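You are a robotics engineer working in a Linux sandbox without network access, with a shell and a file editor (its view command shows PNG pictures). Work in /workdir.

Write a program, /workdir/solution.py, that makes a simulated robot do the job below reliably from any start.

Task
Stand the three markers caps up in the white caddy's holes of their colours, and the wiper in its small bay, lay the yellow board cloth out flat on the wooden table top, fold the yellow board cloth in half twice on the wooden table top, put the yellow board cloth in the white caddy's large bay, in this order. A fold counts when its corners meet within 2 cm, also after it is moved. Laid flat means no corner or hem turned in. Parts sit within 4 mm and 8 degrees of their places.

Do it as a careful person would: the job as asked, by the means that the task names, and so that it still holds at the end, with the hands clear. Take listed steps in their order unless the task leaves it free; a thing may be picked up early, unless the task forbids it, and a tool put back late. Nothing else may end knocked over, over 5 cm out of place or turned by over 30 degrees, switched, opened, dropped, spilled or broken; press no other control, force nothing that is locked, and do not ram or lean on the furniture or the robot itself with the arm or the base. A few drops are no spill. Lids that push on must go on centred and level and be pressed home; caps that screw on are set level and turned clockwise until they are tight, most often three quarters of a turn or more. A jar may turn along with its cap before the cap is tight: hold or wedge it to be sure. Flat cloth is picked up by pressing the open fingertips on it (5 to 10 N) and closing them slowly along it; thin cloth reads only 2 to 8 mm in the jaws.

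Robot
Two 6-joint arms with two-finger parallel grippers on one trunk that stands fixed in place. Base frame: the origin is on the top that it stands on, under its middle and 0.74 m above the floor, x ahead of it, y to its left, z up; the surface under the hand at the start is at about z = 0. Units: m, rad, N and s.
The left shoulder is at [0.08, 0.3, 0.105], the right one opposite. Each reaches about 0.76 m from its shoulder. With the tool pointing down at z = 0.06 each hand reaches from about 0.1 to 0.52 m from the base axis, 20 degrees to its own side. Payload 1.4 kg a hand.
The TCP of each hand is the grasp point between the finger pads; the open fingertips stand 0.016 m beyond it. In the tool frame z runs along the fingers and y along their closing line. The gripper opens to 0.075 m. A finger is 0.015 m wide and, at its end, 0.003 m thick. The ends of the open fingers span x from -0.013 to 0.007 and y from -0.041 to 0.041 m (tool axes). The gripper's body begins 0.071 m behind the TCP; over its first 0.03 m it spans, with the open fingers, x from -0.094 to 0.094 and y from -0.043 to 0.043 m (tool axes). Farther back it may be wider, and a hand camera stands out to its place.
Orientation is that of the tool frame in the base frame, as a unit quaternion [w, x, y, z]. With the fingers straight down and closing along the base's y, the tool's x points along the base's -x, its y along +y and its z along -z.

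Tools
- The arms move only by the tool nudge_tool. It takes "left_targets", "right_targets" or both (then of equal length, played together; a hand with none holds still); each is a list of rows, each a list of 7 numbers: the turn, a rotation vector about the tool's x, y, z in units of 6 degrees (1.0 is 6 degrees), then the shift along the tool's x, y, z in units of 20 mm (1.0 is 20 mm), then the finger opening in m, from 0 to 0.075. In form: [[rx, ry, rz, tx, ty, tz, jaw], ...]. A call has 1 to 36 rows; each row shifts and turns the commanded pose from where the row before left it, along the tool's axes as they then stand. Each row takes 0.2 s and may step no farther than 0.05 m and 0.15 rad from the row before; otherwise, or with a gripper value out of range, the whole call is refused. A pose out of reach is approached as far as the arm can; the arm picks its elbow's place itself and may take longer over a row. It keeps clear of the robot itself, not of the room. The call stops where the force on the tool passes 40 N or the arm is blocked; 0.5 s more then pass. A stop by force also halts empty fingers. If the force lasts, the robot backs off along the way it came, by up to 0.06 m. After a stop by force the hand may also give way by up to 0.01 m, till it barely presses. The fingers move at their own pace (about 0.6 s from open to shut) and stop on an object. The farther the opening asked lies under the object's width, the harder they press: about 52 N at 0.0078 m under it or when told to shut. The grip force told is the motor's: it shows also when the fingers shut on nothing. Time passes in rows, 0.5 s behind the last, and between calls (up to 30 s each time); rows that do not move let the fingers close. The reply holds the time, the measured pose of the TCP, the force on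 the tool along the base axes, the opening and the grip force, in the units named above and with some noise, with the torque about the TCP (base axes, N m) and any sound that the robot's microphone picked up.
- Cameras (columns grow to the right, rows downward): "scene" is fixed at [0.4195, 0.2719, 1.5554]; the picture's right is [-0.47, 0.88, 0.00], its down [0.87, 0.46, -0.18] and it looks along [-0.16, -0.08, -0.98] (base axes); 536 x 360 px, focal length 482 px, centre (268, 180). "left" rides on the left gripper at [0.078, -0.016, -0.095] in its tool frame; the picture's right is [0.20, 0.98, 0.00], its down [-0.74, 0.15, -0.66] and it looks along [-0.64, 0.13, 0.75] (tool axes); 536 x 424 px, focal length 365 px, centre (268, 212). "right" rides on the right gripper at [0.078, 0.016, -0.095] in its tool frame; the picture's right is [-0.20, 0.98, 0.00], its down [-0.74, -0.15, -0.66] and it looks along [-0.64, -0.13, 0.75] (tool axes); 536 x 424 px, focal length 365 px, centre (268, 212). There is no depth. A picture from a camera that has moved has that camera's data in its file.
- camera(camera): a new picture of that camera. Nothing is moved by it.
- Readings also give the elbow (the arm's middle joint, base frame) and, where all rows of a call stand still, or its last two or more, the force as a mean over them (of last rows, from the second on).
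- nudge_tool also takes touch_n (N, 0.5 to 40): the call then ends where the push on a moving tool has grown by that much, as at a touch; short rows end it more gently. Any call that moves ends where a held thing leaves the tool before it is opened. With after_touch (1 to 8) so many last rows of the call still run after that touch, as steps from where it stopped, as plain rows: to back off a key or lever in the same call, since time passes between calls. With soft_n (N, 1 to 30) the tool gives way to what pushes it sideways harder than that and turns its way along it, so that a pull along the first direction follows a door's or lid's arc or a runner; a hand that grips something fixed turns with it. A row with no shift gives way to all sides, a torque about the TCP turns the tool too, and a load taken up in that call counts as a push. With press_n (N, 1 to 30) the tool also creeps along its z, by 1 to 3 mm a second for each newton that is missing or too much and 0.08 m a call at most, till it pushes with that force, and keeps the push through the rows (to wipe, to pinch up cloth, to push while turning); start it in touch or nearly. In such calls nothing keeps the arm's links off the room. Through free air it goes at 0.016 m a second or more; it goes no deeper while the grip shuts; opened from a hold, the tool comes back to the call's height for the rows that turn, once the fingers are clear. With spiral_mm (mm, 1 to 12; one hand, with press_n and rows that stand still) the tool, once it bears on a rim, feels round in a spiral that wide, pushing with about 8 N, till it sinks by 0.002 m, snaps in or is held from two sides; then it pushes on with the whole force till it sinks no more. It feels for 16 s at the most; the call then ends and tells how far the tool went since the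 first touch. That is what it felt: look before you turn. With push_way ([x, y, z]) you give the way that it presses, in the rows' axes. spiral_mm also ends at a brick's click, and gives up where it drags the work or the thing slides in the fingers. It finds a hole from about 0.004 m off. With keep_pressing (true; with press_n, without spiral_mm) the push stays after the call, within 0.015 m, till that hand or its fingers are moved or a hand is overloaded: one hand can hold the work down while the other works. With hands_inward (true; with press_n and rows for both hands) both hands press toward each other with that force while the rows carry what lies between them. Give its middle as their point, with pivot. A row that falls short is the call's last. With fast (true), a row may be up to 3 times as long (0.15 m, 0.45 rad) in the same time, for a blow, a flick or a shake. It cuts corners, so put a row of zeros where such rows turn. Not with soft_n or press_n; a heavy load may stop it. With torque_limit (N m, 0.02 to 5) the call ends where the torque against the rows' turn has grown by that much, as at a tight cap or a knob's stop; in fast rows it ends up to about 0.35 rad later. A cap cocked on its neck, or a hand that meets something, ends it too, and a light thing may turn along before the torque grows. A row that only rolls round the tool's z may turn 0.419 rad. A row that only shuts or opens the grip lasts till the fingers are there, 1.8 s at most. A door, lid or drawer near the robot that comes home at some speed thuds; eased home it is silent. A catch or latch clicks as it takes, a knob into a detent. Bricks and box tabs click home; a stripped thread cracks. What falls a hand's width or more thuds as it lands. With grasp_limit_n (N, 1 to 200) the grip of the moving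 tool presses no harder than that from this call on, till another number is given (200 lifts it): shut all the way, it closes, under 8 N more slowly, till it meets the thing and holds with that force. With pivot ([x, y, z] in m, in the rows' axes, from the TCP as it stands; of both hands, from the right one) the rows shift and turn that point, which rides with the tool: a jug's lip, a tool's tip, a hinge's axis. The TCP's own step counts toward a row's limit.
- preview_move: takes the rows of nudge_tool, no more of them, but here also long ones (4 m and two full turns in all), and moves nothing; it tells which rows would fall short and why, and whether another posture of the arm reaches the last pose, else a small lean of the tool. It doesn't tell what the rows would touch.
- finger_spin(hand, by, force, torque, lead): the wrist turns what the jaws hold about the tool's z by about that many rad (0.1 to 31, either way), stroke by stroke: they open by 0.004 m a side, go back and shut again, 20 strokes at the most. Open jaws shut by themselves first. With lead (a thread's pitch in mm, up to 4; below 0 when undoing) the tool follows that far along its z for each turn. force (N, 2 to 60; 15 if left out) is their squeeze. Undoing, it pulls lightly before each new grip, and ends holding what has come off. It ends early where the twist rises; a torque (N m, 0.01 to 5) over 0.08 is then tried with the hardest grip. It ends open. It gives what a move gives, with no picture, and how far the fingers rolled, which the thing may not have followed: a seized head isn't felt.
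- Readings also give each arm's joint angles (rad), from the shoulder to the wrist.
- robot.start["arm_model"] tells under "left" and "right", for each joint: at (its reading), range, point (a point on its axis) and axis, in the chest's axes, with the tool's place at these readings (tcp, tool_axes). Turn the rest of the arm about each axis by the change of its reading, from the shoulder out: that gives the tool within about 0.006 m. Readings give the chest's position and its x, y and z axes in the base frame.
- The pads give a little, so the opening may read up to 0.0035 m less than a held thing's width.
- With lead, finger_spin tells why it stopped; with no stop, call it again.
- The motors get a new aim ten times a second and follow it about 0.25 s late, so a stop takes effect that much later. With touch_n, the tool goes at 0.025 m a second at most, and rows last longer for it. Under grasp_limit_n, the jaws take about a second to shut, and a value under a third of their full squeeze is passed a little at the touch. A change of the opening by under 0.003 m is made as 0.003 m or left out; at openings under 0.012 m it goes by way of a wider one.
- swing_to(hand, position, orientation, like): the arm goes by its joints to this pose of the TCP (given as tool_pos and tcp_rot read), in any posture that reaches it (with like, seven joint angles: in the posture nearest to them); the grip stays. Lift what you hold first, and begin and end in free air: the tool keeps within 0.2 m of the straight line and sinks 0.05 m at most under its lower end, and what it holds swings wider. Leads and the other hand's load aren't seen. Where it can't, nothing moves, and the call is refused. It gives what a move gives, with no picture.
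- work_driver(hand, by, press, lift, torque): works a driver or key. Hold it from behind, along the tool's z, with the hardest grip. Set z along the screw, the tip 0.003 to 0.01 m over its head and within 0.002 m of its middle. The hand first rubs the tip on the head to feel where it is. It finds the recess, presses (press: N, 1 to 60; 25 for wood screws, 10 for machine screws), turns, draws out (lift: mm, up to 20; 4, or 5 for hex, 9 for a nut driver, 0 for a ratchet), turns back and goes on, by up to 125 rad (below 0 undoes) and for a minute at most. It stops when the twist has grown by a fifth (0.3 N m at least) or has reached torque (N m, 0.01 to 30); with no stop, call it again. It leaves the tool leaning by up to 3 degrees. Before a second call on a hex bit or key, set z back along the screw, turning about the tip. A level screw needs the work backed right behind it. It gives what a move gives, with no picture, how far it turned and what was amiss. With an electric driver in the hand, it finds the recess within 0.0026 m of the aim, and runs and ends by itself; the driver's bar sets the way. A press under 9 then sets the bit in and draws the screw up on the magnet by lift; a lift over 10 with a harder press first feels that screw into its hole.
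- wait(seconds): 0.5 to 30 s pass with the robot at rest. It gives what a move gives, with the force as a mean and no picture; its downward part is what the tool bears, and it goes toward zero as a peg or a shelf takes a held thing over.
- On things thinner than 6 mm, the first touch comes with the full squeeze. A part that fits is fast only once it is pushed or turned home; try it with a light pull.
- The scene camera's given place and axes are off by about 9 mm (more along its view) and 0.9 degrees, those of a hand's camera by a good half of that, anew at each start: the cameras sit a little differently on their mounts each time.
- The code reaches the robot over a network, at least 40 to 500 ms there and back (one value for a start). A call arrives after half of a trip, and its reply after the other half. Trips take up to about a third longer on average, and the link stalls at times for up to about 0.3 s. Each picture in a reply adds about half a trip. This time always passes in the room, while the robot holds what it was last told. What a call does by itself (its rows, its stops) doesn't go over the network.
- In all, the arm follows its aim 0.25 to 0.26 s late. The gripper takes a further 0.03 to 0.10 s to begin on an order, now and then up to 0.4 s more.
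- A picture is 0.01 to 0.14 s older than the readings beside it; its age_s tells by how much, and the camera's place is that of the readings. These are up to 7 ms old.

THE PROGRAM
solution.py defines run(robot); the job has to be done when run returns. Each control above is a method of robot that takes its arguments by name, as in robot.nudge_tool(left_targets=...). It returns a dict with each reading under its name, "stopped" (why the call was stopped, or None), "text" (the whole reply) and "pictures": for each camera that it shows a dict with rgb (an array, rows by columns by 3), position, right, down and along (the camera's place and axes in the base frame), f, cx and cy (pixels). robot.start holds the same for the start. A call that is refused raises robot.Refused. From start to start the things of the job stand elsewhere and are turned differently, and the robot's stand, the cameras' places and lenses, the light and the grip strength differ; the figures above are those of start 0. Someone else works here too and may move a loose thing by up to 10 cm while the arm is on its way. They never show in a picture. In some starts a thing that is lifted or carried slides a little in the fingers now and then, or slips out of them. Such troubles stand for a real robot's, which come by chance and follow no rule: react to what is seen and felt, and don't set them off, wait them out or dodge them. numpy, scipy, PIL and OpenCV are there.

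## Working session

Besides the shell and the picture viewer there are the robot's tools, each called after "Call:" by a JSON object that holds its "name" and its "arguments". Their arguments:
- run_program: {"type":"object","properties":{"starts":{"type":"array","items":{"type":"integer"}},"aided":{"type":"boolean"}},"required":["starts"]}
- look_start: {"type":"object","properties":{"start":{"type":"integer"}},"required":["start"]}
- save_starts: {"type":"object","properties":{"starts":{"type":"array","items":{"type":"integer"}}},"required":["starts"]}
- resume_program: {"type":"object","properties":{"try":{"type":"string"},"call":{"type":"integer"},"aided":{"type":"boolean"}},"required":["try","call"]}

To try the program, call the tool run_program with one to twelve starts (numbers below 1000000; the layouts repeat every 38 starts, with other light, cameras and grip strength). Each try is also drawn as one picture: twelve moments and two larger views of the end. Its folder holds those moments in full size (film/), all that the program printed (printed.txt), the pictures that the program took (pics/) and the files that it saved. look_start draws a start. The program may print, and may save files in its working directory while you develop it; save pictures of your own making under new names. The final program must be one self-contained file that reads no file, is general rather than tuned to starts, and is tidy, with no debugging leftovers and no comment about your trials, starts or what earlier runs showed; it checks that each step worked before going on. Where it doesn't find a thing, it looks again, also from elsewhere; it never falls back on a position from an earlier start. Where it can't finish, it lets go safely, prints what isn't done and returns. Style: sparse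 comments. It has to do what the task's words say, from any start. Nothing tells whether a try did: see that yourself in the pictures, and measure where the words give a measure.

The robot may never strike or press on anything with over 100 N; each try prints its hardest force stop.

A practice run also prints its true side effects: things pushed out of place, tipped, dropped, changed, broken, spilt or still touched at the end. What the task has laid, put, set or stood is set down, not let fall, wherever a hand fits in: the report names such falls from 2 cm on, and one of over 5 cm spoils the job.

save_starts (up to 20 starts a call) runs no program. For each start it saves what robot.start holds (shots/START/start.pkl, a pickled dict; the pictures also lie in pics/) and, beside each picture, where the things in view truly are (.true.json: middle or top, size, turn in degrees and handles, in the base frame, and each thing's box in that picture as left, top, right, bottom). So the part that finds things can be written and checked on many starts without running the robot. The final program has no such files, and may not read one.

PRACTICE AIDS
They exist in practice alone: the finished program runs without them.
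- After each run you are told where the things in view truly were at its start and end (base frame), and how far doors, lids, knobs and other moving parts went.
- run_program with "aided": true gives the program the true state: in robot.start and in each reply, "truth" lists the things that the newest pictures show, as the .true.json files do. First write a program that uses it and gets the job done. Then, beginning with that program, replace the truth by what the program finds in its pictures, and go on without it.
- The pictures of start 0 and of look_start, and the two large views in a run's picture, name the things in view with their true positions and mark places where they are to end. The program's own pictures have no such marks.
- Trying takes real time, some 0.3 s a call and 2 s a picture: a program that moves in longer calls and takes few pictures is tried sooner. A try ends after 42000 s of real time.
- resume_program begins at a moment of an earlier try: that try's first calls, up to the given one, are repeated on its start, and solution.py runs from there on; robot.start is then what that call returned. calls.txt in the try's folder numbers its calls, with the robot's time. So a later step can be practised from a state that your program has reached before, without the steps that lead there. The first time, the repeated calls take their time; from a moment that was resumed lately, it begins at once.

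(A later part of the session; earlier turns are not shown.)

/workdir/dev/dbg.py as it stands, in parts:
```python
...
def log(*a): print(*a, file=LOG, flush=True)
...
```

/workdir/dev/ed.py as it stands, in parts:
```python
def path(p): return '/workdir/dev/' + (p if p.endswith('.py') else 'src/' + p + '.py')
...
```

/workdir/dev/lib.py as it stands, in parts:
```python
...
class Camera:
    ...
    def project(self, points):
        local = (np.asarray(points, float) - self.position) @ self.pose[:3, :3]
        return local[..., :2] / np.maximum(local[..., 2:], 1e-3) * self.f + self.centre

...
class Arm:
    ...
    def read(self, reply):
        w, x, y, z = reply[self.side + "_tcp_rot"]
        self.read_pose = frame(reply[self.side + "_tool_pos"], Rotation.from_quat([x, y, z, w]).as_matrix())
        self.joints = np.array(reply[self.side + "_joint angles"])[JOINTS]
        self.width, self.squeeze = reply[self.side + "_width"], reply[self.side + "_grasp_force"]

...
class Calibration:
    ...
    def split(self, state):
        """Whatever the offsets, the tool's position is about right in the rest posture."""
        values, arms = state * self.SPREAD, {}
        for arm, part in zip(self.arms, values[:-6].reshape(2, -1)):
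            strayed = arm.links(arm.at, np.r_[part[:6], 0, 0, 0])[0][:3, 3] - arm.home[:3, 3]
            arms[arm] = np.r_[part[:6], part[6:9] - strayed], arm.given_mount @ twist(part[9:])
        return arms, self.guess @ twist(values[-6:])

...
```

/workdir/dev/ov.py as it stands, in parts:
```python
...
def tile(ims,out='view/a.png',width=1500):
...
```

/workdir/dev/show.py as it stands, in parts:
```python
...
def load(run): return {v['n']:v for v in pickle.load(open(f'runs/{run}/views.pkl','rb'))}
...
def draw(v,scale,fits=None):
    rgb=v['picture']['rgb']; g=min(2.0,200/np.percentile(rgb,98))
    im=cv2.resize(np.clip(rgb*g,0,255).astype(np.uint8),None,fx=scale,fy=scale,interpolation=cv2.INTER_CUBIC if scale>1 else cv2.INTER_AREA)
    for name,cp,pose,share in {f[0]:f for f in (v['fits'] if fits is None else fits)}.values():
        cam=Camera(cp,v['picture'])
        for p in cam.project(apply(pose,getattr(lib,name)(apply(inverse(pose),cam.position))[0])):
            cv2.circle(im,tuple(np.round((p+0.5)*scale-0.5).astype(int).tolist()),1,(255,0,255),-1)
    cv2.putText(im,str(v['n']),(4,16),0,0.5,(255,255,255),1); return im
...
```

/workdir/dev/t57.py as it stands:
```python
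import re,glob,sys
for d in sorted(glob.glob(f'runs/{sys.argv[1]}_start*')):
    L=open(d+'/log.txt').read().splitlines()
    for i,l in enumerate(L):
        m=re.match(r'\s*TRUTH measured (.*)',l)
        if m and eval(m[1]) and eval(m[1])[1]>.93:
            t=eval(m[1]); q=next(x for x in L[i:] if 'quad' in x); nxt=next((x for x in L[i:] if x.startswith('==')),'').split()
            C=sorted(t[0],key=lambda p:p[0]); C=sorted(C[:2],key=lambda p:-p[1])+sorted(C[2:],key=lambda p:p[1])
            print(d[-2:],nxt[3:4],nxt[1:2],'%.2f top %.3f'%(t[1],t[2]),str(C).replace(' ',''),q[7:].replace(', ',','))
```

```bash
cd /workdir; cat dev/pics.py dev/tops.py dev/t59.py; python3 dev/t59.py 060 x | cut -c1-220 | head -70; grep -H "CLOSEUP fold_again" runs/060_*/log.txt
```

```text
import sys; sys.path.insert(0,'dev'); from show import *
ims=[]
for a in sys.argv[2:]:
    r,ns=a.split(':'); import glob; run=sorted(glob.glob(f'runs/{r}*'))[0][5:]; Vs=load(run)
    for n in map(int,ns.split(',')): ims.append(draw(Vs[n],float(sys.argv[1])))
tile(ims,width=1620)
# tops.py run scale [first last]: top views of each "measured"/"tip" moment, true corners marked
import sys,re,glob; sys.path.insert(0,'dev'); from show import *; import show
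def moments(run):
    ns=[]; out=[]
    for l in open(f'runs/{run}/log.txt'):
        m=re.match(r'(\d+) camera (left|right)',l)
        if m: ns.append(int(m[1]))
        if l.startswith('==') or 'sight' in l or 'TRUTH closed' in l: ns=[]
        m=re.match(r'\s*TRUTH (measured|tip) (.*)',l)
        if m and ns: out.append((m[1],ns,eval(m[2]))); ns=[]
    return out
def picture(run,kind,ns,t,scale,box=(0.12,0.54,-0.08,0.36)):
    im,o=top(run,ns,box,scale)
    for k,c in enumerate(t[0] if t else []):
        p=(int((box[3]-c[1]/1000)/TABLE.step*scale),int((box[1]-c[0]/1000)/TABLE.step*scale)); cv2.circle(im,p,3,(255,0,255),1); cv2.putText(im,'%d z%d'%(k,c[2]),(p[0]+4,p[1]),0,0.35,(255,255,255),1)
    cv2.putText(im,f'{run[:3]}s{run.split("start")[1]} {kind} {ns[0]}-{ns[-1]} {t and t[1]}',(2,12),0,0.42,(255,255,255),1); return im
if __name__=='__main__':
    scale=float(sys.argv[1]); ims=[]
    import functools; show.load=functools.lru_cache(1)(show.load)
    for a in sys.argv[2:]:
        r,*rng=a.split(':'); run=sorted(glob.glob(f'runs/{r}*'))[0][5:]; lo,hi=map(int,rng[0].split('-')) if rng else (0,9999)
        ims+=[picture(run,k,ns,t,scale) for k,ns,t in moments(run) if lo<=ns[-1]<=hi and (len(rng)<2 or k[0]==rng[1])]
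    tile(ims,width=2000)
import re,glob,sys,numpy as np
from itertools import combinations
for d in sorted(glob.glob(f'runs/{sys.argv[1]}_start*')):
    L=open(d+'/log.txt').read().splitlines(); order=None; on=False
    for i,l in enumerate(L):
        if l.startswith('=='):
            on=l.split()[1] in('fold_once','fold_again','stow')
            if on: print(d[-2:],l[:25])
        m=re.match(r'\s*TRUTH (FLAT|RESULT \w+|dragged|closed|swing|hover) (.*)',l)
        if m and eval(m[2]):
            C=np.array(eval(m[2])[0])
            if m[1]=='FLAT':
                o=np.argsort(C[:,0]); order=sorted(o[:2],key=lambda k:-C[k,1])+sorted(o[2:],key=lambda k:C[k,1])
            if order is None or not(on or m[1]=='FLAT') or (m[1] in('closed','swing','hover') and len(sys.argv)<3): continue
            NL,NR,FR,FL=C[order]; f=lambda v:'%4d%4d%3d'%tuple(v)
            print('   %-17s NL%s NR%s FR%s FL%s'%(m[1],f(NL),f(NR),f(FR),f(FL)),'| NL-FL',f(NL-FL),'NR-FR',f(NR-FR),*(['| NL-NR',f(NL-NR),'FL-FR',f(FL-FR),'max %d'%max(np.linalg.norm(a-b) for a,b in combinations(C,2))] if abs(NL[1]-NR[1])<90 else []),'top %d'%(eval(m[2])[2]*1000))
        if on and l.startswith('SCOOP'): s=eval(l[6:]); print('     scoop',s['arm'],'follow',s['follow'],'gap',s['true_gap'],'tilt',s['true_tilt'],'w',s['w'],s['held'])
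        if on and ('DRAG' in l or 'cover' in l or '!!' in l): print('   ',l[:150])
   FLAT              NL 191 267 20 NR 180 -16 13 FR 469 -27  1 FL 474 270  1 | NL-FL -283  -3 19 NR-FR -289  11 12 top 20
59 == fold_once call 311 12:
   hover             NL 191 267 20 NR 180 -16 13 FR 469 -27  1 FL 474 270  1 | NL-FL -283  -3 19 NR-FR -289  11 12 top 20
   closed            NL 177 258  9 NR 189 -15 32 FR 461 -27  1 FL 472 269  1 | NL-FL -295 -11  8 NR-FR -272  12 31 top 41
     scoop l follow 0.0 gap 6.9 tilt 2.9 w 1.5 True
     scoop r follow 0.0 gap 8.9 tilt 2.6 w 1.9 True
   swing             NL 220 253 66 NR 249 -15 91 FR 461 -27  1 FL 472 269  1 | NL-FL -252 -16 65 NR-FR -212  12 90 top 93
   swing             NL 280 253 93 NR 306 -16112 FR 461 -27  1 FL 472 269  1 | NL-FL -192 -16 92 NR-FR -155  11111 top 115
   swing             NL 339 252 69 NR 360 -17 91 FR 461 -27  1 FL 472 269  1 | NL-FL -133 -17 68 NR-FR -101  10 90 top 93
   swing             NL 451 259 29 NR 444 -16 28 FR 462 -28  1 FL 473 268  1 | NL-FL  -22  -9 28 NR-FR  -18  12 27 top 29
   swing             NL 453 259 26 NR 443 -17 24 FR 458 -28  1 FL 474 269  1 | NL-FL  -21 -10 25 NR-FR  -15  11 23 top 26
   RESULT fold_once  NL 458 268  3 NR 455 -15  9 FR 458 -28  1 FL 474 269  1 | NL-FL  -16  -1  2 NR-FR   -3  13  8 top 16
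      DRAG {'deep': 0.011, 'inset': 0.025, 'jaw': 0.004} step [3, -13, 0] tips [429, 9, 6] [428, 10, 2] [3, -9, -1]
   dragged           NL 459 263  3 NR 460 -21  9 FR 463 -34  1 FL 476 263  1 | NL-FL  -17   0  2 NR-FR   -3  13  8 top 16
      DRAG {'deep': 0.003, 'inset': 0.025, 'jaw': 0.02} step [17, 0, 0] tips [434, 239, 13] [436, 240, 3] [12, -2, -1]
   dragged           NL 473 261  3 NR 459 -22  9 FR 462 -35  1 FL 488 259  1 | NL-FL  -15   2  2 NR-FR   -3  13  8 top 16
59 == fold_again call 380 12
   hover             NL 473 261  3 NR 459 -22  9 FR 462 -35  1 FL 488 259  1 | NL-FL  -15   2  2 NR-FR   -3  13  8 top 16
   closed            NL 452 261 22 NR 460 -13  9 FR 462 -26  1 FL 483 260 23 | NL-FL  -31   1 -1 NR-FR   -2  13  8 top 39
     scoop l follow 0.012 gap 7.0 tilt 4.7 w 2.7 True
   swing             NL 448 210 78 NR 460 -14  8 FR 462 -27  1 FL 482 203 79 | NL-FL  -34   7 -1 NR-FR   -2  13  7 top 94
   swing             NL 439 150104 NR 460 -14  8 FR 462 -27  1 FL 474 143106 | NL-FL  -35   7 -2 NR-FR   -2  13  7 top 119
      cover 0.00
   swing             NL 436  89 84 NR 460 -14  8 FR 462 -27  1 FL 471  85 85 | NL-FL  -35   4 -1 NR-FR   -2  13  7 top 98
   swing             NL 426  19 25 NR 460 -14  9 FR 462 -28  2 FL 459  15 34 | NL-FL  -33   4 -9 NR-FR   -2  14  7 | NL-NR  -34  33 16 FL-FR   -3  43 32 max 63 top 34
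   swing             NL 424  18 23 NR 460 -14  9 FR 462 -28  2 FL 457  12 35 | NL-FL  -33   6-12 NR-FR   -2  14  7 | NL-NR  -36  32 14 FL-FR   -5  40 33 max 63 top 35
   RESULT fold_again NL 433  -4 33 NR 460 -14 10 FR 462 -28  1 FL 462  -2 24 | NL-FL  -29  -2  9 NR-FR   -2  14  9 | NL-NR  -27  10 23 FL-FR    0  26 23 max 49 top 33
59 == stow call 422 12:12:55
   hover             NL 433  -4 33 NR 460 -14 10 FR 462 -28  1 FL 462  -2 24 | NL-FL  -29  -2  9 NR-FR   -2  14  9 | NL-NR  -27  10 23 FL-FR    0  26 23 max 49 top 33
   closed            NL 432   2 32 NR 462 -11  9 FR 464 -24  1 FL 473  11 11 | NL-FL  -41  -9 21 NR-FR   -2  13  8 | NL-NR  -30  13 23 FL-FR    9  35 10 max 51 top 55
     scoop l follow 0.01 gap 10.3 tilt 9.3 w 2.7 True
   swing             NL 402 519 29 NR 432 528  5 FR 435 517  1 FL 441 548 25 | NL-FL  -39 -29  4 NR-FR   -3  11  4 | NL-NR  -30  -9 24 FL-FR    6  31 24 max 48 top 92
   swing             NL 407 598 35 NR 430 597 13 FR 433 584 11 FL 441 626  7 | NL-FL  -34 -28 28 NR-FR   -3  13  2 | NL-NR  -23   1 22 FL-FR    8  42 -4 max 52 top 50
   RESULT stow       NL 407 598 35 NR 430 596 13 FR 433 583 11 FL 442 624  8 | NL-FL  -35 -26 27 NR-FR   -3  13  2 | NL-NR  -23   2 22 FL-FR    9  41 -3 max 51 top 37
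   FLAT              NL 211 270  1 NR 215 -12  1 FR 509 -10 -3 FL 504 283  1 | NL-FL -293 -13  0 NR-FR -294  -2  4 top 11
60 == fold_once call 299 11:
   hover             NL 211 270  1 NR 215 -12  1 FR 509 -10 -3 FL 504 283  1 | NL-FL -293 -13  0 NR-FR -294  -2  4 top 11
   closed            NL 213 266 42 NR 210 -11 21 FR 504 -10  1 FL 496 284  1 | NL-FL -283 -18 41 NR-FR -294  -1 20 top 42
     scoop l follow 0.0 gap 8.6 tilt 2.5 w 1.9 True
     scoop r follow 0.0 gap 7.3 tilt 2.7 w 1.9 True
   swing             NL 271 270 88 NR 256  -1 84 FR 504 -10  1 FL 496 284  1 | NL-FL -225 -14 87 NR-FR -248   9 83 top 89
   swing             NL 333 272119 NR 330 -11108 FR 504 -10  1 FL 496 284  1 | NL-FL -163 -12118 NR-FR -174  -1107 top 119
   swing             NL 393 276 96 NR 392  -8 87 FR 504 -10  1 FL 496 284  1 | NL-FL -103  -8 95 NR-FR -112   2 86 top 96
   swing             NL 471 280 31 NR 480  -8 15 FR 504 -10  1 FL 500 284  1 | NL-FL  -29  -4 30 NR-FR  -24   2 14 top 31
   swing             NL 476 279 26 NR 479 -10 17 FR 504 -10  1 FL 500 284  1 | NL-FL  -24  -5 25 NR-FR  -25   0 16 top 26
   RESULT fold_once  NL 490 281  7 NR 483 -10  3 FR 504 -10  1 FL 500 284  1 | NL-FL  -10  -3  6 NR-FR  -21   0  2 top 16
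      DRAG {'deep': 0.003, 'inset': 0.025, 'jaw': 0.02} step [21, 0, 0] tips [458, 15, 7] [459, 15, 2] [22, -3, 4]
   dragged           NL 489 281  7 NR 497  -9  3 FR 514  -8 -7 FL 498 285  1 | NL-FL   -9  -4  6 NR-FR  -17  -1 10 top 16
      DRAG {'deep': 0.011, 'inset': 0.04, 'jaw': 0.004} step [9, 4, 0] tips [450, 242, 10] [450, 242, 0] [1, 2, 0]
   dragged           NL 489 281  7 NR 497  -9  3 FR 514  -8 -7 FL 498 285  1 | NL-FL   -9  -4  6 NR-FR  -17  -1 10 top 16
60 == fold_again call 363 11
   hover             NL 489 281  7 NR 497  -9  3 FR 514  -8 -7 FL 498 285  1 | NL-FL   -9  -4  6 NR-FR  -17  -1 10 top 16
   closed            NL 473 265 41 NR 497  -1  4 FR 514   0 -8 FL 499 286  1 | NL-FL  -26 -21 40 NR-FR  -17  -1 12 top 41
     scoop l follow 0.012 gap 7.7 tilt 4.5 w 2.2 True
   swing             NL 473 205 90 NR 497  -1  4 FR 514   0 -8 FL 499 287  1 | NL-FL  -26 -82 89 NR-FR  -17  -1 12 top 90
   swing             NL 479 150119 NR 497  -1  4 FR 514   0 -8 FL 499 287  1 | NL-FL  -20-137118 NR-FR  -17  -1 12 top 119
      cover 0.60
   swing             NL 474 274 28 NR 497  -1  4 FR 514   0 -8 FL 499 288  1 | NL-FL  -25 -14 27 NR-FR  -17  -1 12 top 28
      !! fold_over a layer was left behind
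60 == fold_again call 400 11
   hover             NL 482 288 11 NR 497  -1  4 FR 514   0 -8 FL 499 288  1 | NL-FL  -17   0 10 NR-FR  -17  -1 12 top 16
   closed            NL 472 278 38 NR 497   9  3 FR 514  11 -8 FL 489 283 32 | NL-FL  -17  -5  6 NR-FR  -17  -2 11 top 41
     scoop l follow 0.012 gap 8.6 tilt 4.9 w 2.6 True
   swing             NL 474 223101 NR 497   9  3 FR 514  11 -8 FL 492 211 86 | NL-FL  -18  12 15 NR-FR  -17  -2 11 top 101
   swing             NL 472 159124 NR 497   9  3 FR 514  11 -8 FL 488 144105 | NL-FL  -16  15 19 NR-FR  -17  -2 11 top 124
      cover 0.00
   swing             NL 469 101103 NR 497   9  3 FR 514  11 -8 FL 491  97 90 | NL-FL  -22   4 13 NR-FR  -17  -2 11 top 103
   swing             NL 473  25 33 NR 498   8  3 FR 514   9 -8 FL 490  30 39 | NL-FL  -17  -5 -6 NR-FR  -16  -1 11 | NL-NR  -25  17 30 FL-FR  -24  21 47 max 60 top 39
   swing             NL 469  21 28 NR 496   7  3 FR 514   8 -6 FL 485  29 39 | NL-FL  -16  -8-11 NR-FR  -18  -1  9 | NL-NR  -27  14 25 FL-FR  -29  21 45 max 57 top 39
   RESULT fold_again NL 474 -13 10 NR 495   5  3 FR 513   7 -4 FL 503  15  2 | NL-FL  -29 -28  8 NR-FR  -18  -2  7 | NL-NR  -21 -18  7 FL-FR  -10   8  6 max 46 top 35
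runs/060_start59/log.txt:  CLOSEUP fold_again l 412
runs/060_start59/log.txt:  CLOSEUP fold_again r 415
runs/060_start60/log.txt:  CLOSEUP fold_again l 432
runs/060_start60/log.txt:  CLOSEUP fold_again r 628
runs/060_start61/log.txt:  CLOSEUP fold_again l 628
runs/060_start61/log.txt:  CLOSEUP fold_again r 631
runs/060_start65/log.txt:  CLOSEUP fold_again l 390
runs/060_start65/log.txt:  CLOSEUP fold_again r 393
runs/060_start68/log.txt:  CLOSEUP fold_again l 534
runs/060_start68/log.txt:  CLOSEUP fold_again r 537
runs/060_start69/log.txt:  CLOSEUP fold_again l 586
runs/060_start69/log.txt:  CLOSEUP fold_again r 589Traceback (most recent call last):
  File "/workdir/dev/t59.py", line 16, in <module>
    print('   %-17s NL%s NR%s FR%s FL%s'%(m[1],f(NL),f(NR),f(FR),f(FL)),'| NL-FL',f(NL-FL),'NR-FR',f(NR-FR),*(['| NL-NR',f(NL-NR),'FL-FR',f(FL-FR),'max %d'%max(np.linalg.norm(a-b) for a,b in combinations(C,2))] if abs(NL[1]-NR[1])<90 else []),'top %d'%(eval(m[2])[2]*1000))
    ~~~~~^^^^^^^^^^^^^^^^^^^^^^^^^^^^^^^^^^^^^^^^^^^^^^^^^^^^^^^^^^^^^^^^^^^^^^^^^^^^^^^^^^^^^^^^^^^^^^^^^^^^^^^^^^^^^^^^^^^^^^^^^^^^^^^^^^^^^^^^^^^^^^^^^^^^^^^^^^^^^^^^^^^^^^^^^^^^^^^^^^^^^^^^^^^^^^^^^^^^^^^^^^^^^^^^^^^^^^^^^^^^^^^^^^^^^^^^^^^^^^^^^^^^^^^^^^^^^^^^^^^^^^^^
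BrokenPipeError: [Errno 32] Broken pipe
```

```bash
cd /workdir; python3 dev/pics.py 0.75 060_start59:412,415 060_start60:432,628 060_start61:628,631 060_start65:390,393 060_start68:534,537 060_start69:586,589; grep -h "SWING fold_again" runs/060_start65/log.txt runs/060_start68/log.txt runs/060_start61/log.txt
```

```text
  SWING fold_again [('l', 369, [394, 220, 75], [393, 221, 72])]
  SWING fold_again [('l', 373, [394, 159, 100], [395, 159, 100])]
  SWING fold_again [('l', 377, [395, 102, 79], [397, 101, 78])]
  SWING fold_again [('l', 380, [400, 29, 14], [399, 28, 11])]
  SWING fold_again [('l', 383, [400, 28, 13], [399, 28, 11])]
  SWING fold_again [('l', 513, [402, 223, 74], [400, 224, 72])]
  SWING fold_again [('l', 517, [404, 163, 102], [403, 162, 100])]
  SWING fold_again [('l', 521, [404, 106, 80], [406, 105, 78])]
  SWING fold_again [('l', 524, [410, 32, 14], [409, 33, 11])]
  SWING fold_again [('l', 527, [410, 33, 12], [409, 33, 11])]
  SWING fold_again [('l', 607, [426, 200, 72], [426, 203, 72])]
  SWING fold_again [('l', 611, [419, 143, 99], [420, 142, 100])]
  SWING fold_again [('l', 615, [413, 85, 81], [414, 86, 78])]
  SWING fold_again [('l', 618, [408, 15, 17], [406, 14, 11])]
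  SWING fold_again [('l', 621, [407, 14, 15], [406, 14, 11])]
```

View /workdir/view/a.png

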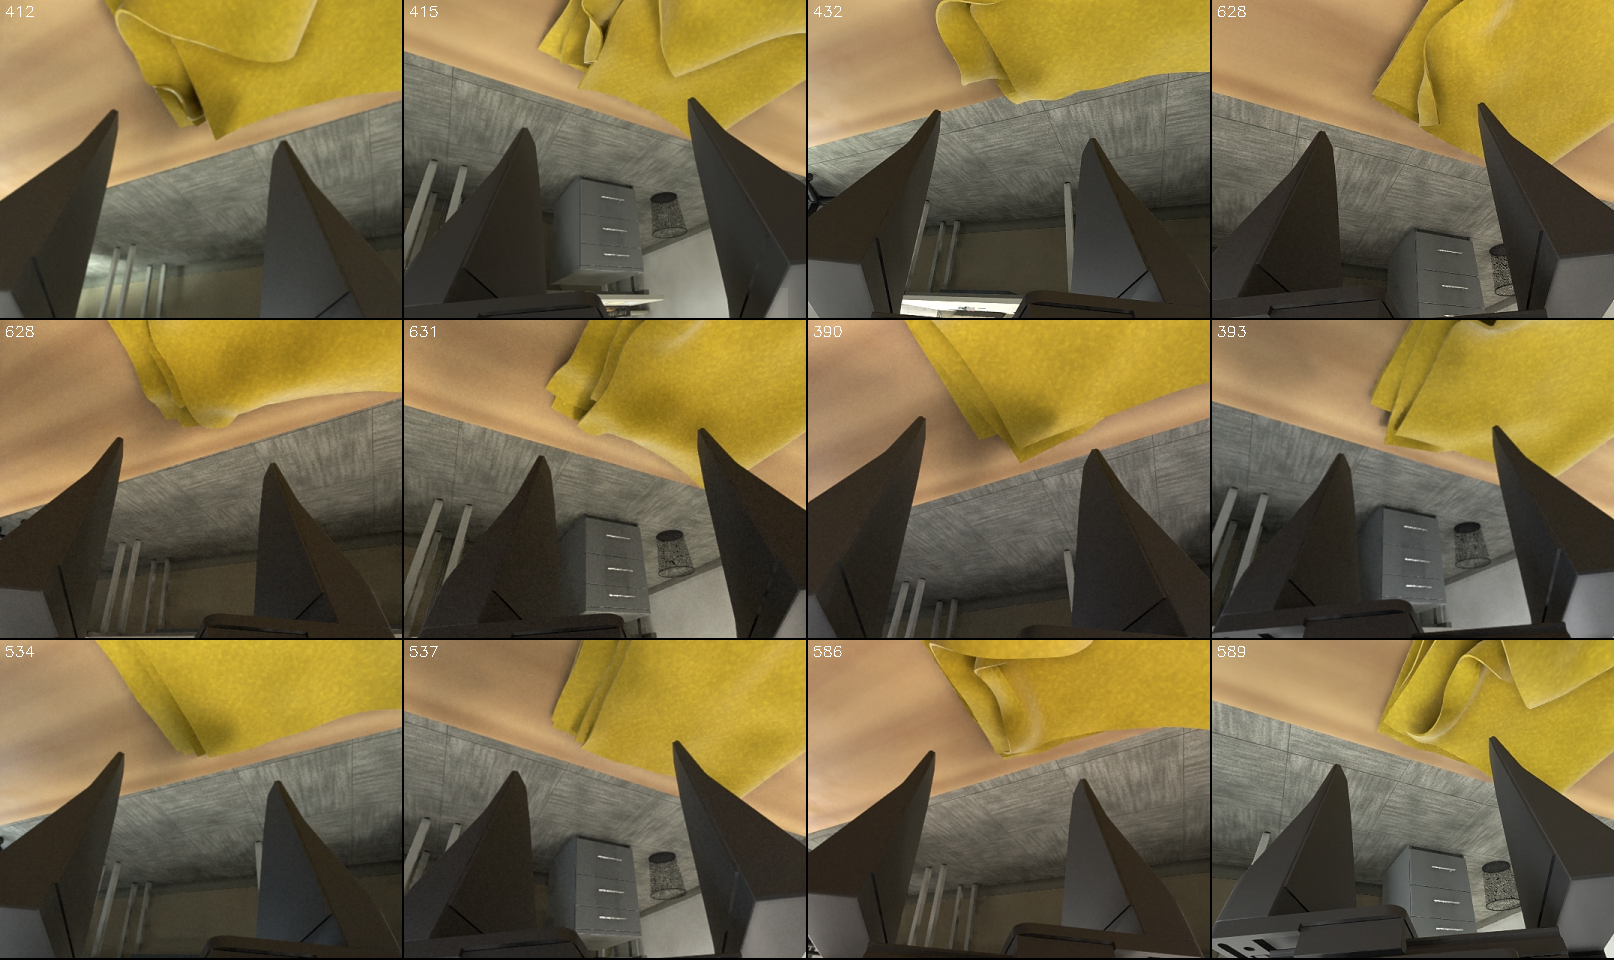

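```bash
cd /workdir; grep -h "SWING fold_again" runs/060_start59/log.txt runs/060_start69/log.txt; cat > dev/t61.py <<'E'
# t61.py run starts kind: hand picture + scene crop at each SWING
import sys,re,glob; sys.path.insert(0,'dev'); from show import *
ims=[]
for s in sys.argv[2].split(','):
    run=f'{sys.argv[1]}_start{s}'; Vs=load(run); L=open(f'runs/{run}/log.txt').read().splitlines()
    ns=[eval(l.split(sys.argv[3])[1])[0][1] for l in L if 'SWING '+sys.argv[3] in l][-5:]
    row=[]; row2=[]
    for n in ns:
        row.append(cv2.resize(draw(Vs[n],1.0),(324,256)))
        v=next(Vs[k] for k in sorted(Vs) if k>n and Vs[k]['side'] is None); cam=Camera(v['camera'],v['picture'])
        u=cam.project(np.array([0.38,0.12,0])).astype(int); im=v['picture']['rgb'][max(u[1]-56,0):u[1]+56,u[0]-71:u[0]+71,::-1]
        row2.append(cv2.resize(im,(324,256),interpolation=cv2.INTER_CUBIC))
    ims+=row+row2
tile(ims,width=1620)
E
sed -n 1,40p dev/show.py; python3 dev/t61.py 060 59,68 fold_again
```

```text
  SWING fold_again [('l', 391, [420, 196, 75], [418, 198, 72])]
  SWING fold_again [('l', 395, [411, 137, 99], [413, 135, 100])]
  SWING fold_again [('l', 399, [411, 76, 79], [408, 77, 78])]
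  SWING fold_again [('l', 402, [401, 5, 14], [402, 3, 11])]
  SWING fold_again [('l', 405, [401, 4, 13], [402, 3, 11])]
  SWING fold_again [('l', 565, [428, 194, 75], [429, 193, 72])]
  SWING fold_again [('l', 569, [426, 131, 101], [426, 131, 100])]
  SWING fold_again [('l', 573, [423, 75, 79], [424, 74, 78])]
  SWING fold_again [('l', 576, [422, 0, 16], [420, 1, 11])]
  SWING fold_again [('l', 579, [421, 0, 14], [420, 1, 11])]
# usage: show.py run scale n1 n2 ...   (call numbers of pictures; overlays the last fit of each model)
import sys,pickle; sys.path.insert(0,'dev'); import lib; from lib import *; from ov import tile
def load(run): return {v['n']:v for v in pickle.load(open(f'runs/{run}/views.pkl','rb'))}
def mkview(run,v,arms={}):
    if v['side'] is None: return View(v['picture'],None,v['cast'])
    A=Arm(v['side'],pickle.load(open(f'runs/{run}/start.pkl','rb'))); A.read(v['reply']); A.offsets=np.r_[v['offsets'],0,0,0][:9]; A.mount=v['mount']
    return View(v['picture'],A,v['cast'])
def draw(v,scale,fits=None):
    rgb=v['picture']['rgb']; g=min(2.0,200/np.percentile(rgb,98))
    im=cv2.resize(np.clip(rgb*g,0,255).astype(np.uint8),None,fx=scale,fy=scale,interpolation=cv2.INTER_CUBIC if scale>1 else cv2.INTER_AREA)
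    for name,cp,pose,share in {f[0]:f for f in (v['fits'] if fits is None else fits)}.values():
        cam=Camera(cp,v['picture'])
        for p in cam.project(apply(pose,getattr(lib,name)(apply(inverse(pose),cam.position))[0])):
            cv2.circle(im,tuple(np.round((p+0.5)*scale-0.5).astype(int).tolist()),1,(255,0,255),-1)
    cv2.putText(im,str(v['n']),(4,16),0,0.5,(255,255,255),1); return im
if __name__=='__main__':
    V=load(sys.argv[1]); tile([draw(V[int(n)],float(sys.argv[2])) for n in sys.argv[3:]],width=1620)
def top(run, ns, box=(0.05,0.55,-0.1,0.55), scale=2, z=0.002):
    V=load(run); vs=[mkview(run,V[n]) for n in ns]; o=Outline(vs,z); tot=0; W=1e-9
    for v in vs:
        e=v.camera.position; w=(TABLE.draw(v,v.clear,z)>0.99)/((TABLE.x-e[0])**2+(TABLE.y-e[1])**2+e[2]**2)**4
        tot=tot+w[...,None]*TABLE.draw(v,v.picture['rgb'],z); W=W+w
    im=cv2.resize(np.clip(tot/W[...,None]*1.2,0,255).astype(np.uint8),None,fx=scale,fy=scale)
    for p,s in zip(TABLE.to_cells(o.points),o.seen): cv2.circle(im,tuple(np.round((p+.5)*scale-.5).astype(int).tolist()),0,(0,255,0) if s else (255,0,0),-1)
    a,b=(TABLE.to_cells([[box[0],box[2]],[box[1],box[3]]])*scale).astype(int)
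    return np.ascontiguousarray(im[a[1]:b[1],a[0]:b[0]].transpose(1,0,2)[::-1,::-1]),o
```

View /workdir/view/a.png

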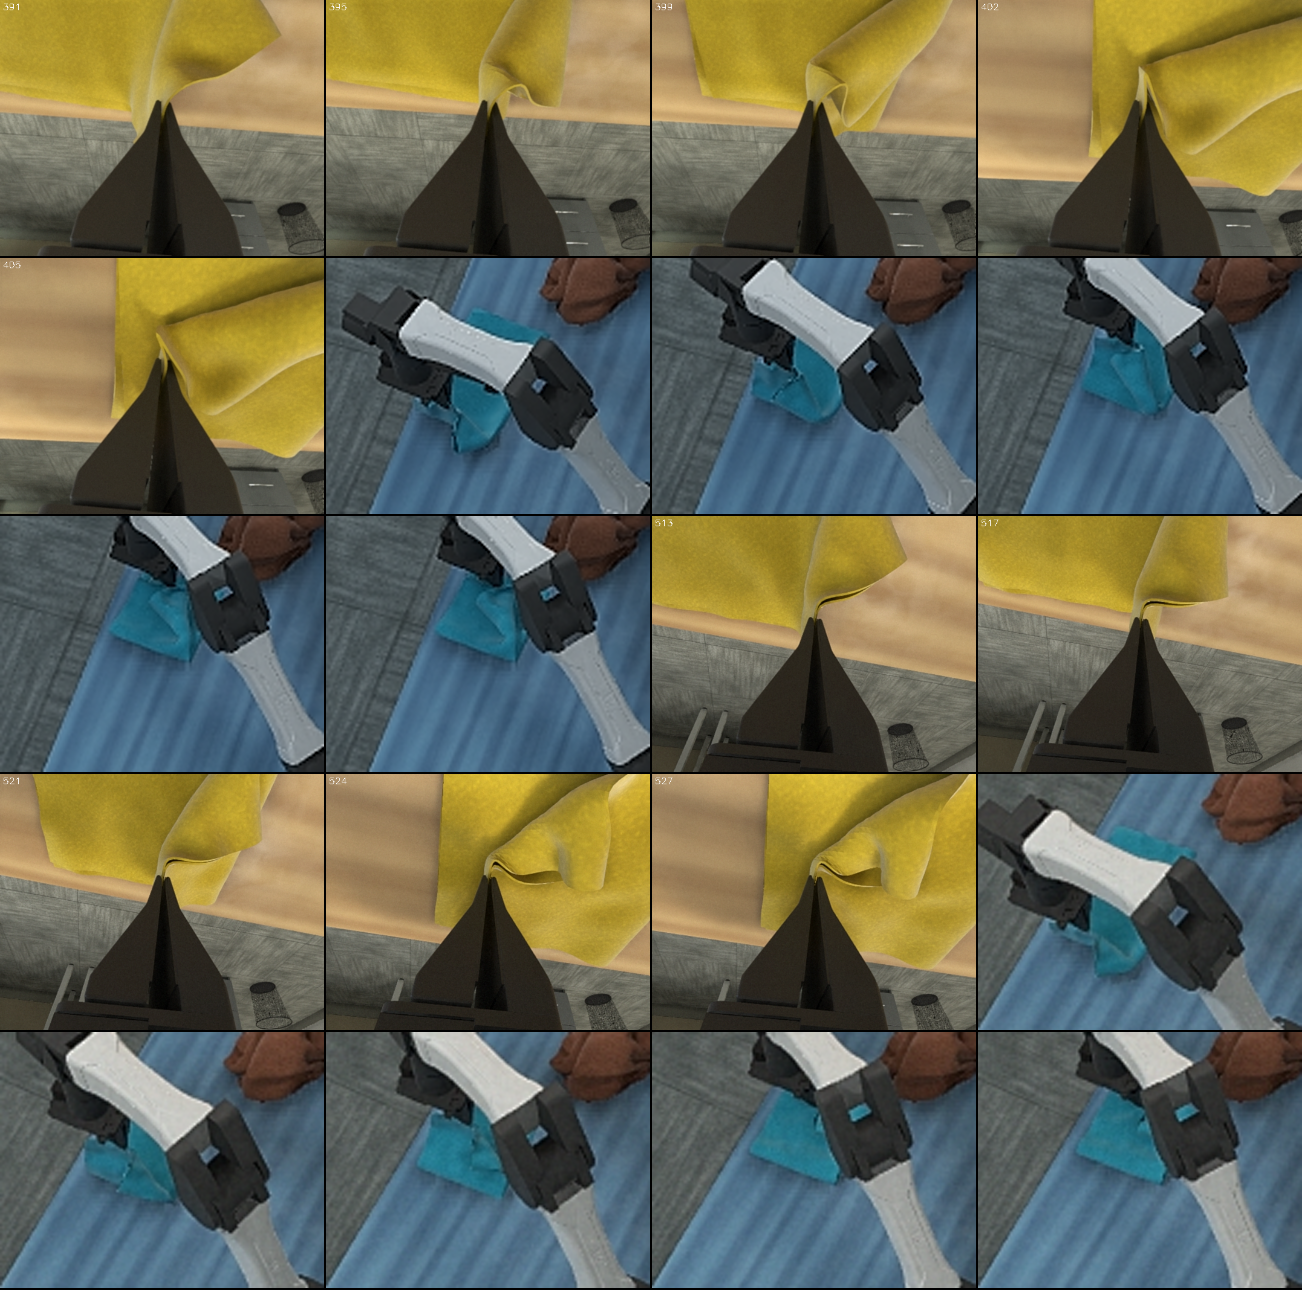

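```bash
cd /workdir; sed -i 's/,::-1\]$/]/' dev/t61.py; cat dev/t58.py; python3 dev/t57.py 060 | cut -c1-200 | head -60; python3 dev/t58.py 060 59,61,62,63,66,67 left
```

```text
# near-corner pictures after lays: first two hand pictures of each measure with share>.93
import sys,re,glob; sys.path.insert(0,'dev'); from show import *; from tops import moments
ims=[]
for s in sys.argv[2].split(','):
    run=f'{sys.argv[1]}_start{s}'; Vs=load(run)
    for k,ns,t in moments(run):
        if k=='measured' and t and t[1]>.93:
            for n in ns[:6]:
                v=mkview(run,Vs[n]); side=Vs[n]['side']; C=np.array(sorted(t[0])[:2])/1000; c=C[np.argmax(C[:,1]*(1 if side=='left' else -1))]
                u=v.camera.project(c)
                if side==sys.argv[3] and 60<u[0]<476 and 40<u[1]<300:
                    im=draw(Vs[n],1); im=cv2.getRectSubPix(im,(230,200),tuple(map(float,u+[0,20]))); cv2.circle(im,(115,80),3,(255,0,255),1); cv2.putText(im,f's{s} {n} z{int(c[2]*1000)}',(2,12),0,.45,(255,255,255),1); ims.append(im); break
tile(ims[:28],width=1620)
58 ['273'] ['spread'] 0.98 top 0.028 [[217,241,28],[217,-20,1],[508,12,-1],[474,304,1]] 0.96 [[205,277],[211,-7],[493,22],[461,313]] [284,284,293,258] dents [24,6,5,6] blunts [7,2,7,5] [6 4 0 1]
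59 ['311'] ['fold_once'] 0.97 top 0.020 [[191,267,20],[180,-16,13],[469,-27,1],[474,270,1]] 0.97 [[184,259],[185,-18],[461,-24],[469,265]] [278,275,289,285] dents [7,5,9,11] blunts [10,5,6,2] [0 1 0 2
60 ['299'] ['fold_once'] 0.98 top 0.011 [[211,270,1],[215,-12,1],[509,-10,-3],[504,283,1]] 0.96 [[213,267],[213,-11],[496,-7],[499,278]] [278,284,285,286] dents [5,6,11,6] blunts [2,3,9,2] [2 0 1 2]
60 ['533'] ['fold_once'] 0.98 top 0.014 [[205,265,1],[197,-19,14],[488,-37,1],[498,252,1]] 0.97 [[207,261],[203,-20],[483,-35],[493,248]] [281,281,283,287] dents [11,5,6,11] blunts [1,2,1,7] [1 2 1 0]
61 ['235'] ['spread'] 0.96 top 0.014 [[184,264,14],[173,-11,14],[465,-30,1],[474,268,1]] 0.94 [[183,259],[175,-9],[461,-29],[469,265]] [268,287,293,286] dents [12,9,3,9] blunts [7,6,1,4] [2 2 2 2]
61 ['265'] ['spread'] 0.97 top 0.015 [[198,267,4],[188,0,1],[480,-37,1],[492,255,1]] 0.97 [[198,263],[194,-5],[475,-37],[485,253]] [268,283,291,288] dents [5,16,6,4] blunts [1,10,9,6] [1 5 4 0]
61 ['295'] ['spread'] 0.99 top 0.018 [[170,262,17],[172,-22,18],[458,-24,6],[460,267,1]] 0.97 [[166,254],[185,-26],[455,-23],[455,265]] [281,271,288,290] dents [13,6,3,10] blunts [9,19,4,3] [1 3 0 2]
61 ['504'] ['spread'] 0.95 top 0.021 [[187,251,2],[187,15,1],[467,-54,1],[481,235,1]] 0.94 [[187,245],[185,-11],[464,-52],[475,231]] [257,282,284,289] dents [5,13,5,10] blunts [2,2,2,4] [2 7 6 0]
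61 ['530'] ['fold_once'] 1.00 top 0.012 [[178,251,7],[181,-36,2],[475,-24,12],[471,266,3]] 0.99 [[177,244],[183,-39],[479,-22],[467,261]] [284,297,284,290] dents [3,6,4,10] blunts [6,1,6,4] [2 2 0 0]
62 ['314'] ['spread'] 0.98 top 0.021 [[187,271,21],[213,-11,2],[504,19,0],[465,311,1]] 0.97 [[182,263],[213,-11],[487,18],[458,304]] [276,276,288,280] dents [6,5,17,9] blunts [13,3,16,4] [2 0 0 2]
63 ['310'] ['spread'] 0.97 top 0.027 [[210,258,27],[203,-18,3],[499,-15,1],[485,280,2]] 0.96 [[212,264],[204,-17],[493,-14],[484,275]] [281,289,289,272] dents [11,3,5,7] blunts [8,2,2,2] [3 2 1 0]
63 ['346'] ['spread'] 0.98 top 0.012 [[191,270,1],[147,-11,3],[438,-56,2],[479,233,1]] 0.97 [[191,266],[149,-11],[435,-55],[475,232]] [281,290,290,286] dents [3,4,6,4] blunts [5,4,2,3] [1 0 0 0]
63 ['370'] ['spread'] 0.94 top 0.030 [[214,249,30],[189,-11,6],[485,-23,1],[485,271,1]] 0.95 [[220,264],[190,-9],[478,-23],[483,267]] [274,288,290,264] dents [18,6,7,5] blunts [4,3,4,3] [6 3 1 1]
63 ['402'] ['spread'] 0.97 top 0.022 [[179,269,1],[208,2,22],[480,-19,4],[473,270,1]] 0.95 [[181,268],[209,-14],[477,-17],[469,270]] [283,268,287,287] dents [17,6,6,5] blunts [9,9,8,5] [5 6 2 1]
63 ['426'] ['spread'] 0.96 top 0.029 [[229,250,29],[202,-10,11],[495,-19,1],[502,274,1]] 0.96 [[234,266],[202,-3],[488,-18],[499,268]] [270,286,287,265] dents [20,10,7,7] blunts [8,7,4,6] [7 3 0 2]
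63 ['600'] ['spread'] 0.95 top 0.025 [[215,245,25],[188,-30,11],[475,-50,1],[493,243,4]] 0.92 [[216,241],[191,-27],[469,-48],[491,243]] [270,278,291,276] dents [8,6,3,8] blunts [6,10,4,4] [5 1 0 4]
64 ['209'] ['spread'] 0.96 top 0.024 [[210,259,24],[190,-15,15],[478,-30,1],[489,265,1]] 0.95 [[214,261],[191,-10],[472,-29],[485,263]] [272,282,293,271] dents [10,6,7,4] blunts [2,6,4,5] [5 1 1 2]
64 ['240'] ['spread'] 0.98 top 0.015 [[224,268,6],[194,-11,15],[482,-52,1],[510,238,-13]] 0.97 [[223,265],[202,-15],[475,-51],[495,239]] [281,276,291,274] dents [8,6,16,7] blunts [5,6,7,2] [1 3 3 1]
64 ['265'] ['fold_once'] 0.99 top 0.015 [[192,261,14],[202,-18,5],[499,-7,1],[480,287,1]] 0.98 [[191,259],[204,-19],[491,-7],[477,285]] [278,287,293,287] dents [4,6,5,8] blunts [9,6,5,3] [2 0 0 2]
65 ['241'] ['spread'] 0.97 top 0.015 [[190,266,15],[203,-12,8],[496,6,3],[475,301,1]] 0.96 [[190,258],[205,-13],[493,6],[467,297]] [271,289,293,280] dents [5,4,8,11] blunts [12,3,2,5] [5 0 1 3]
65 ['258'] ['spread'] 0.97 top 0.015 [[190,266,15],[203,-12,8],[496,6,3],[475,301,1]] 0.96 [[189,257],[210,-10],[495,7],[470,293]] [268,286,287,284] dents [7,5,5,11] blunts [9,10,3,6] [2 1 1 2]
65 ['273'] ['spread'] 0.97 top 0.015 [[190,266,15],[203,-12,8],[496,6,3],[475,301,1]] 0.96 [[189,257],[206,-10],[495,6],[470,293]] [268,289,287,283] dents [6,4,5,11] blunts [11,7,3,6] [3 0 1 2]
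65 ['299'] ['fold_once'] 0.96 top 0.015 [[175,252,14],[172,-30,1],[465,-22,2],[464,266,1]] 0.96 [[173,242],[175,-33],[462,-23],[459,263]] [275,287,286,287] dents [5,4,9,12] blunts [11,4,7,4] [3 1 1 3]
66 ['476'] ['spread'] 0.97 top 0.014 [[198,276,1],[191,2,8],[478,-6,3],[490,289,1]] 0.95 [[192,281],[188,12],[471,4],[478,295]] [269,283,291,286] dents [8,4,5,13] blunts [6,4,4,6] [3 0 0 4]
66 ['580'] ['spread'] 0.96 top 0.017 [[170,262,8],[191,-4,4],[485,-7,2],[456,283,1]] 0.96 [[161,266],[189,5],[478,2],[446,289]] [263,289,289,286] dents [6,12,11,8] blunts [3,8,4,3] [1 6 6 1]
66 ['611'] ['spread'] 0.97 top 0.030 [[212,250,30],[194,-5,5],[487,3,5],[472,293,1]] 0.95 [[208,278],[191,4],[479,13],[462,299]] [275,288,287,255] dents [27,8,4,8] blunts [5,14,4,3] [8 5 1 1]
67 ['249'] ['spread'] 0.97 top 0.015 [[179,261,11],[204,-12,15],[492,-9,1],[469,283,1]] 0.96 [[176,255],[211,-18],[485,-9],[464,277]] [275,274,286,289] dents [10,6,8,8] blunts [4,10,9,2] [2 5 2 0]
67 ['274'] ['spread'] 0.98 top 0.024 [[192,261,24],[202,-21,3],[497,2,1],[476,292,1]] 0.97 [[186,251],[203,-21],[488,1],[471,286]] [273,287,286,287] dents [4,4,7,14] blunts [13,4,7,4] [3 0 0 3]
67 ['436'] ['spread'] 0.98 top 0.016 [[207,271,16],[207,-15,1],[501,2,7],[480,296,1]] 0.97 [[203,269],[207,-15],[498,1],[475,289]] [284,292,289,273] dents [9,4,7,4] blunts [9,3,1,2] [3 2 1 0]
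67 ['463'] ['spread'] 0.98 top 0.016 [[198,270,1],[173,-9,8],[465,-47,1],[486,248,1]] 0.96 [[198,266],[179,-11],[458,-46],[478,245]] [277,281,291,281] dents [7,8,7,3] blunts [4,12,2,6] [0 3 3 0]
67 ['487'] ['spread'] 0.94 top 0.017 [[198,261,16],[196,-14,1],[488,2,7],[469,296,1]] 0.93 [[189,256],[197,-15],[485,2],[465,289]] [272,288,288,278] dents [10,4,5,7] blunts [4,3,8,1] [5 1 0 2]
67 ['514'] ['spread'] 0.96 top 0.015 [[189,258,2],[183,-20,9],[476,-39,1],[480,253,1]] 0.96 [[187,253],[187,-20],[470,-39],[474,247]] [273,284,286,287] dents [5,8,6,6] blunts [4,15,5,1] [1 3 3 0]
68 ['409'] ['spread'] 0.97 top 0.025 [[209,261,1],[209,0,25],[482,-49,1],[499,247,2]] 0.97 [[210,257],[192,0],[475,-49],[497,243]] [257,288,293,287] dents [4,25,9,3] blunts [4,2,3,3] [1 5 5 1]
68 ['441'] ['fold_once'] 0.97 top 0.014 [[175,264,14],[190,-18,6],[483,3,1],[463,292,2]] 0.97 [[173,258],[194,-21],[474,0],[462,289]] [280,281,289,290] dents [3,6,8,5] blunts [6,2,9,1] [1 0 1 3]
69 ['208'] ['spread'] 0.95 top 0.021 [[208,265,21],[181,-8,3],[476,-22,1],[477,274,1]] 0.95 [[199,260],[181,-11],[468,-23],[473,267]] [271,288,290,275] dents [7,6,10,6] blunts [6,10,3,5] [5 1 1 2]
69 ['232'] ['spread'] 0.98 top 0.014 [[209,269,1],[192,-18,14],[479,-44,1],[500,250,1]] 0.97 [[210,265],[199,-24],[472,-44],[495,247]] [290,274,292,285] dents [7,3,8,3] blunts [3,4,3,1] [1 1 0 0]
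69 ['265'] ['spread'] 0.97 top 0.018 [[194,262,17],[183,-11,1],[478,-18,1],[475,277,1]] 0.97 [[192,254],[184,-16],[471,-20],[471,271]] [270,287,291,279] dents [6,7,7,10] blunts [14,8,1,5] [5 1 0 3]
69 ['289'] ['spread'] 0.98 top 0.019 [[209,265,1],[192,-19,19],[479,-41,3],[493,252,1]] 0.97 [[209,259],[205,-26],[474,-41],[487,247]] [285,269,288,279] dents [16,4,9,5] blunts [6,4,6,3] [1 2 0 0]
69 ['322'] ['spread'] 0.96 top 0.019 [[201,265,15],[186,-7,4],[480,-19,1],[480,274,1]] 0.96 [[199,257],[187,-10],[473,-19],[477,267]] [267,287,286,279] dents [7,7,10,10] blunts [11,5,8,3] [4 0 0 2]
69 ['431'] ['spread'] 0.97 top 0.018 [[191,255,5],[213,-18,3],[504,0,0],[480,292,6]] 0.97 [[190,249],[213,-19],[493,-1],[479,287]] [269,281,289,292] dents [5,5,14,10] blunts [18,3,16,3] [2 1 0 4]
69 ['455'] ['spread'] 0.98 top 0.019 [[214,264,1],[194,-11,19],[470,-57,1],[505,233,9]] 0.97 [[214,257],[198,-24],[464,-57],[505,229]] [281,268,289,292] dents [13,7,6,8] blunts [3,15,2,5] [2 3 1 2]
69 ['494'] ['fold_once'] 0.98 top 0.015 [[207,266,5],[196,-15,12],[485,-34,1],[499,259,9]] 0.97 [[207,261],[201,-18],[478,-35],[501,253]] [279,277,289,295] dents [5,6,7,7] blunts [3,2,2,2] [0 2 1 3]
```

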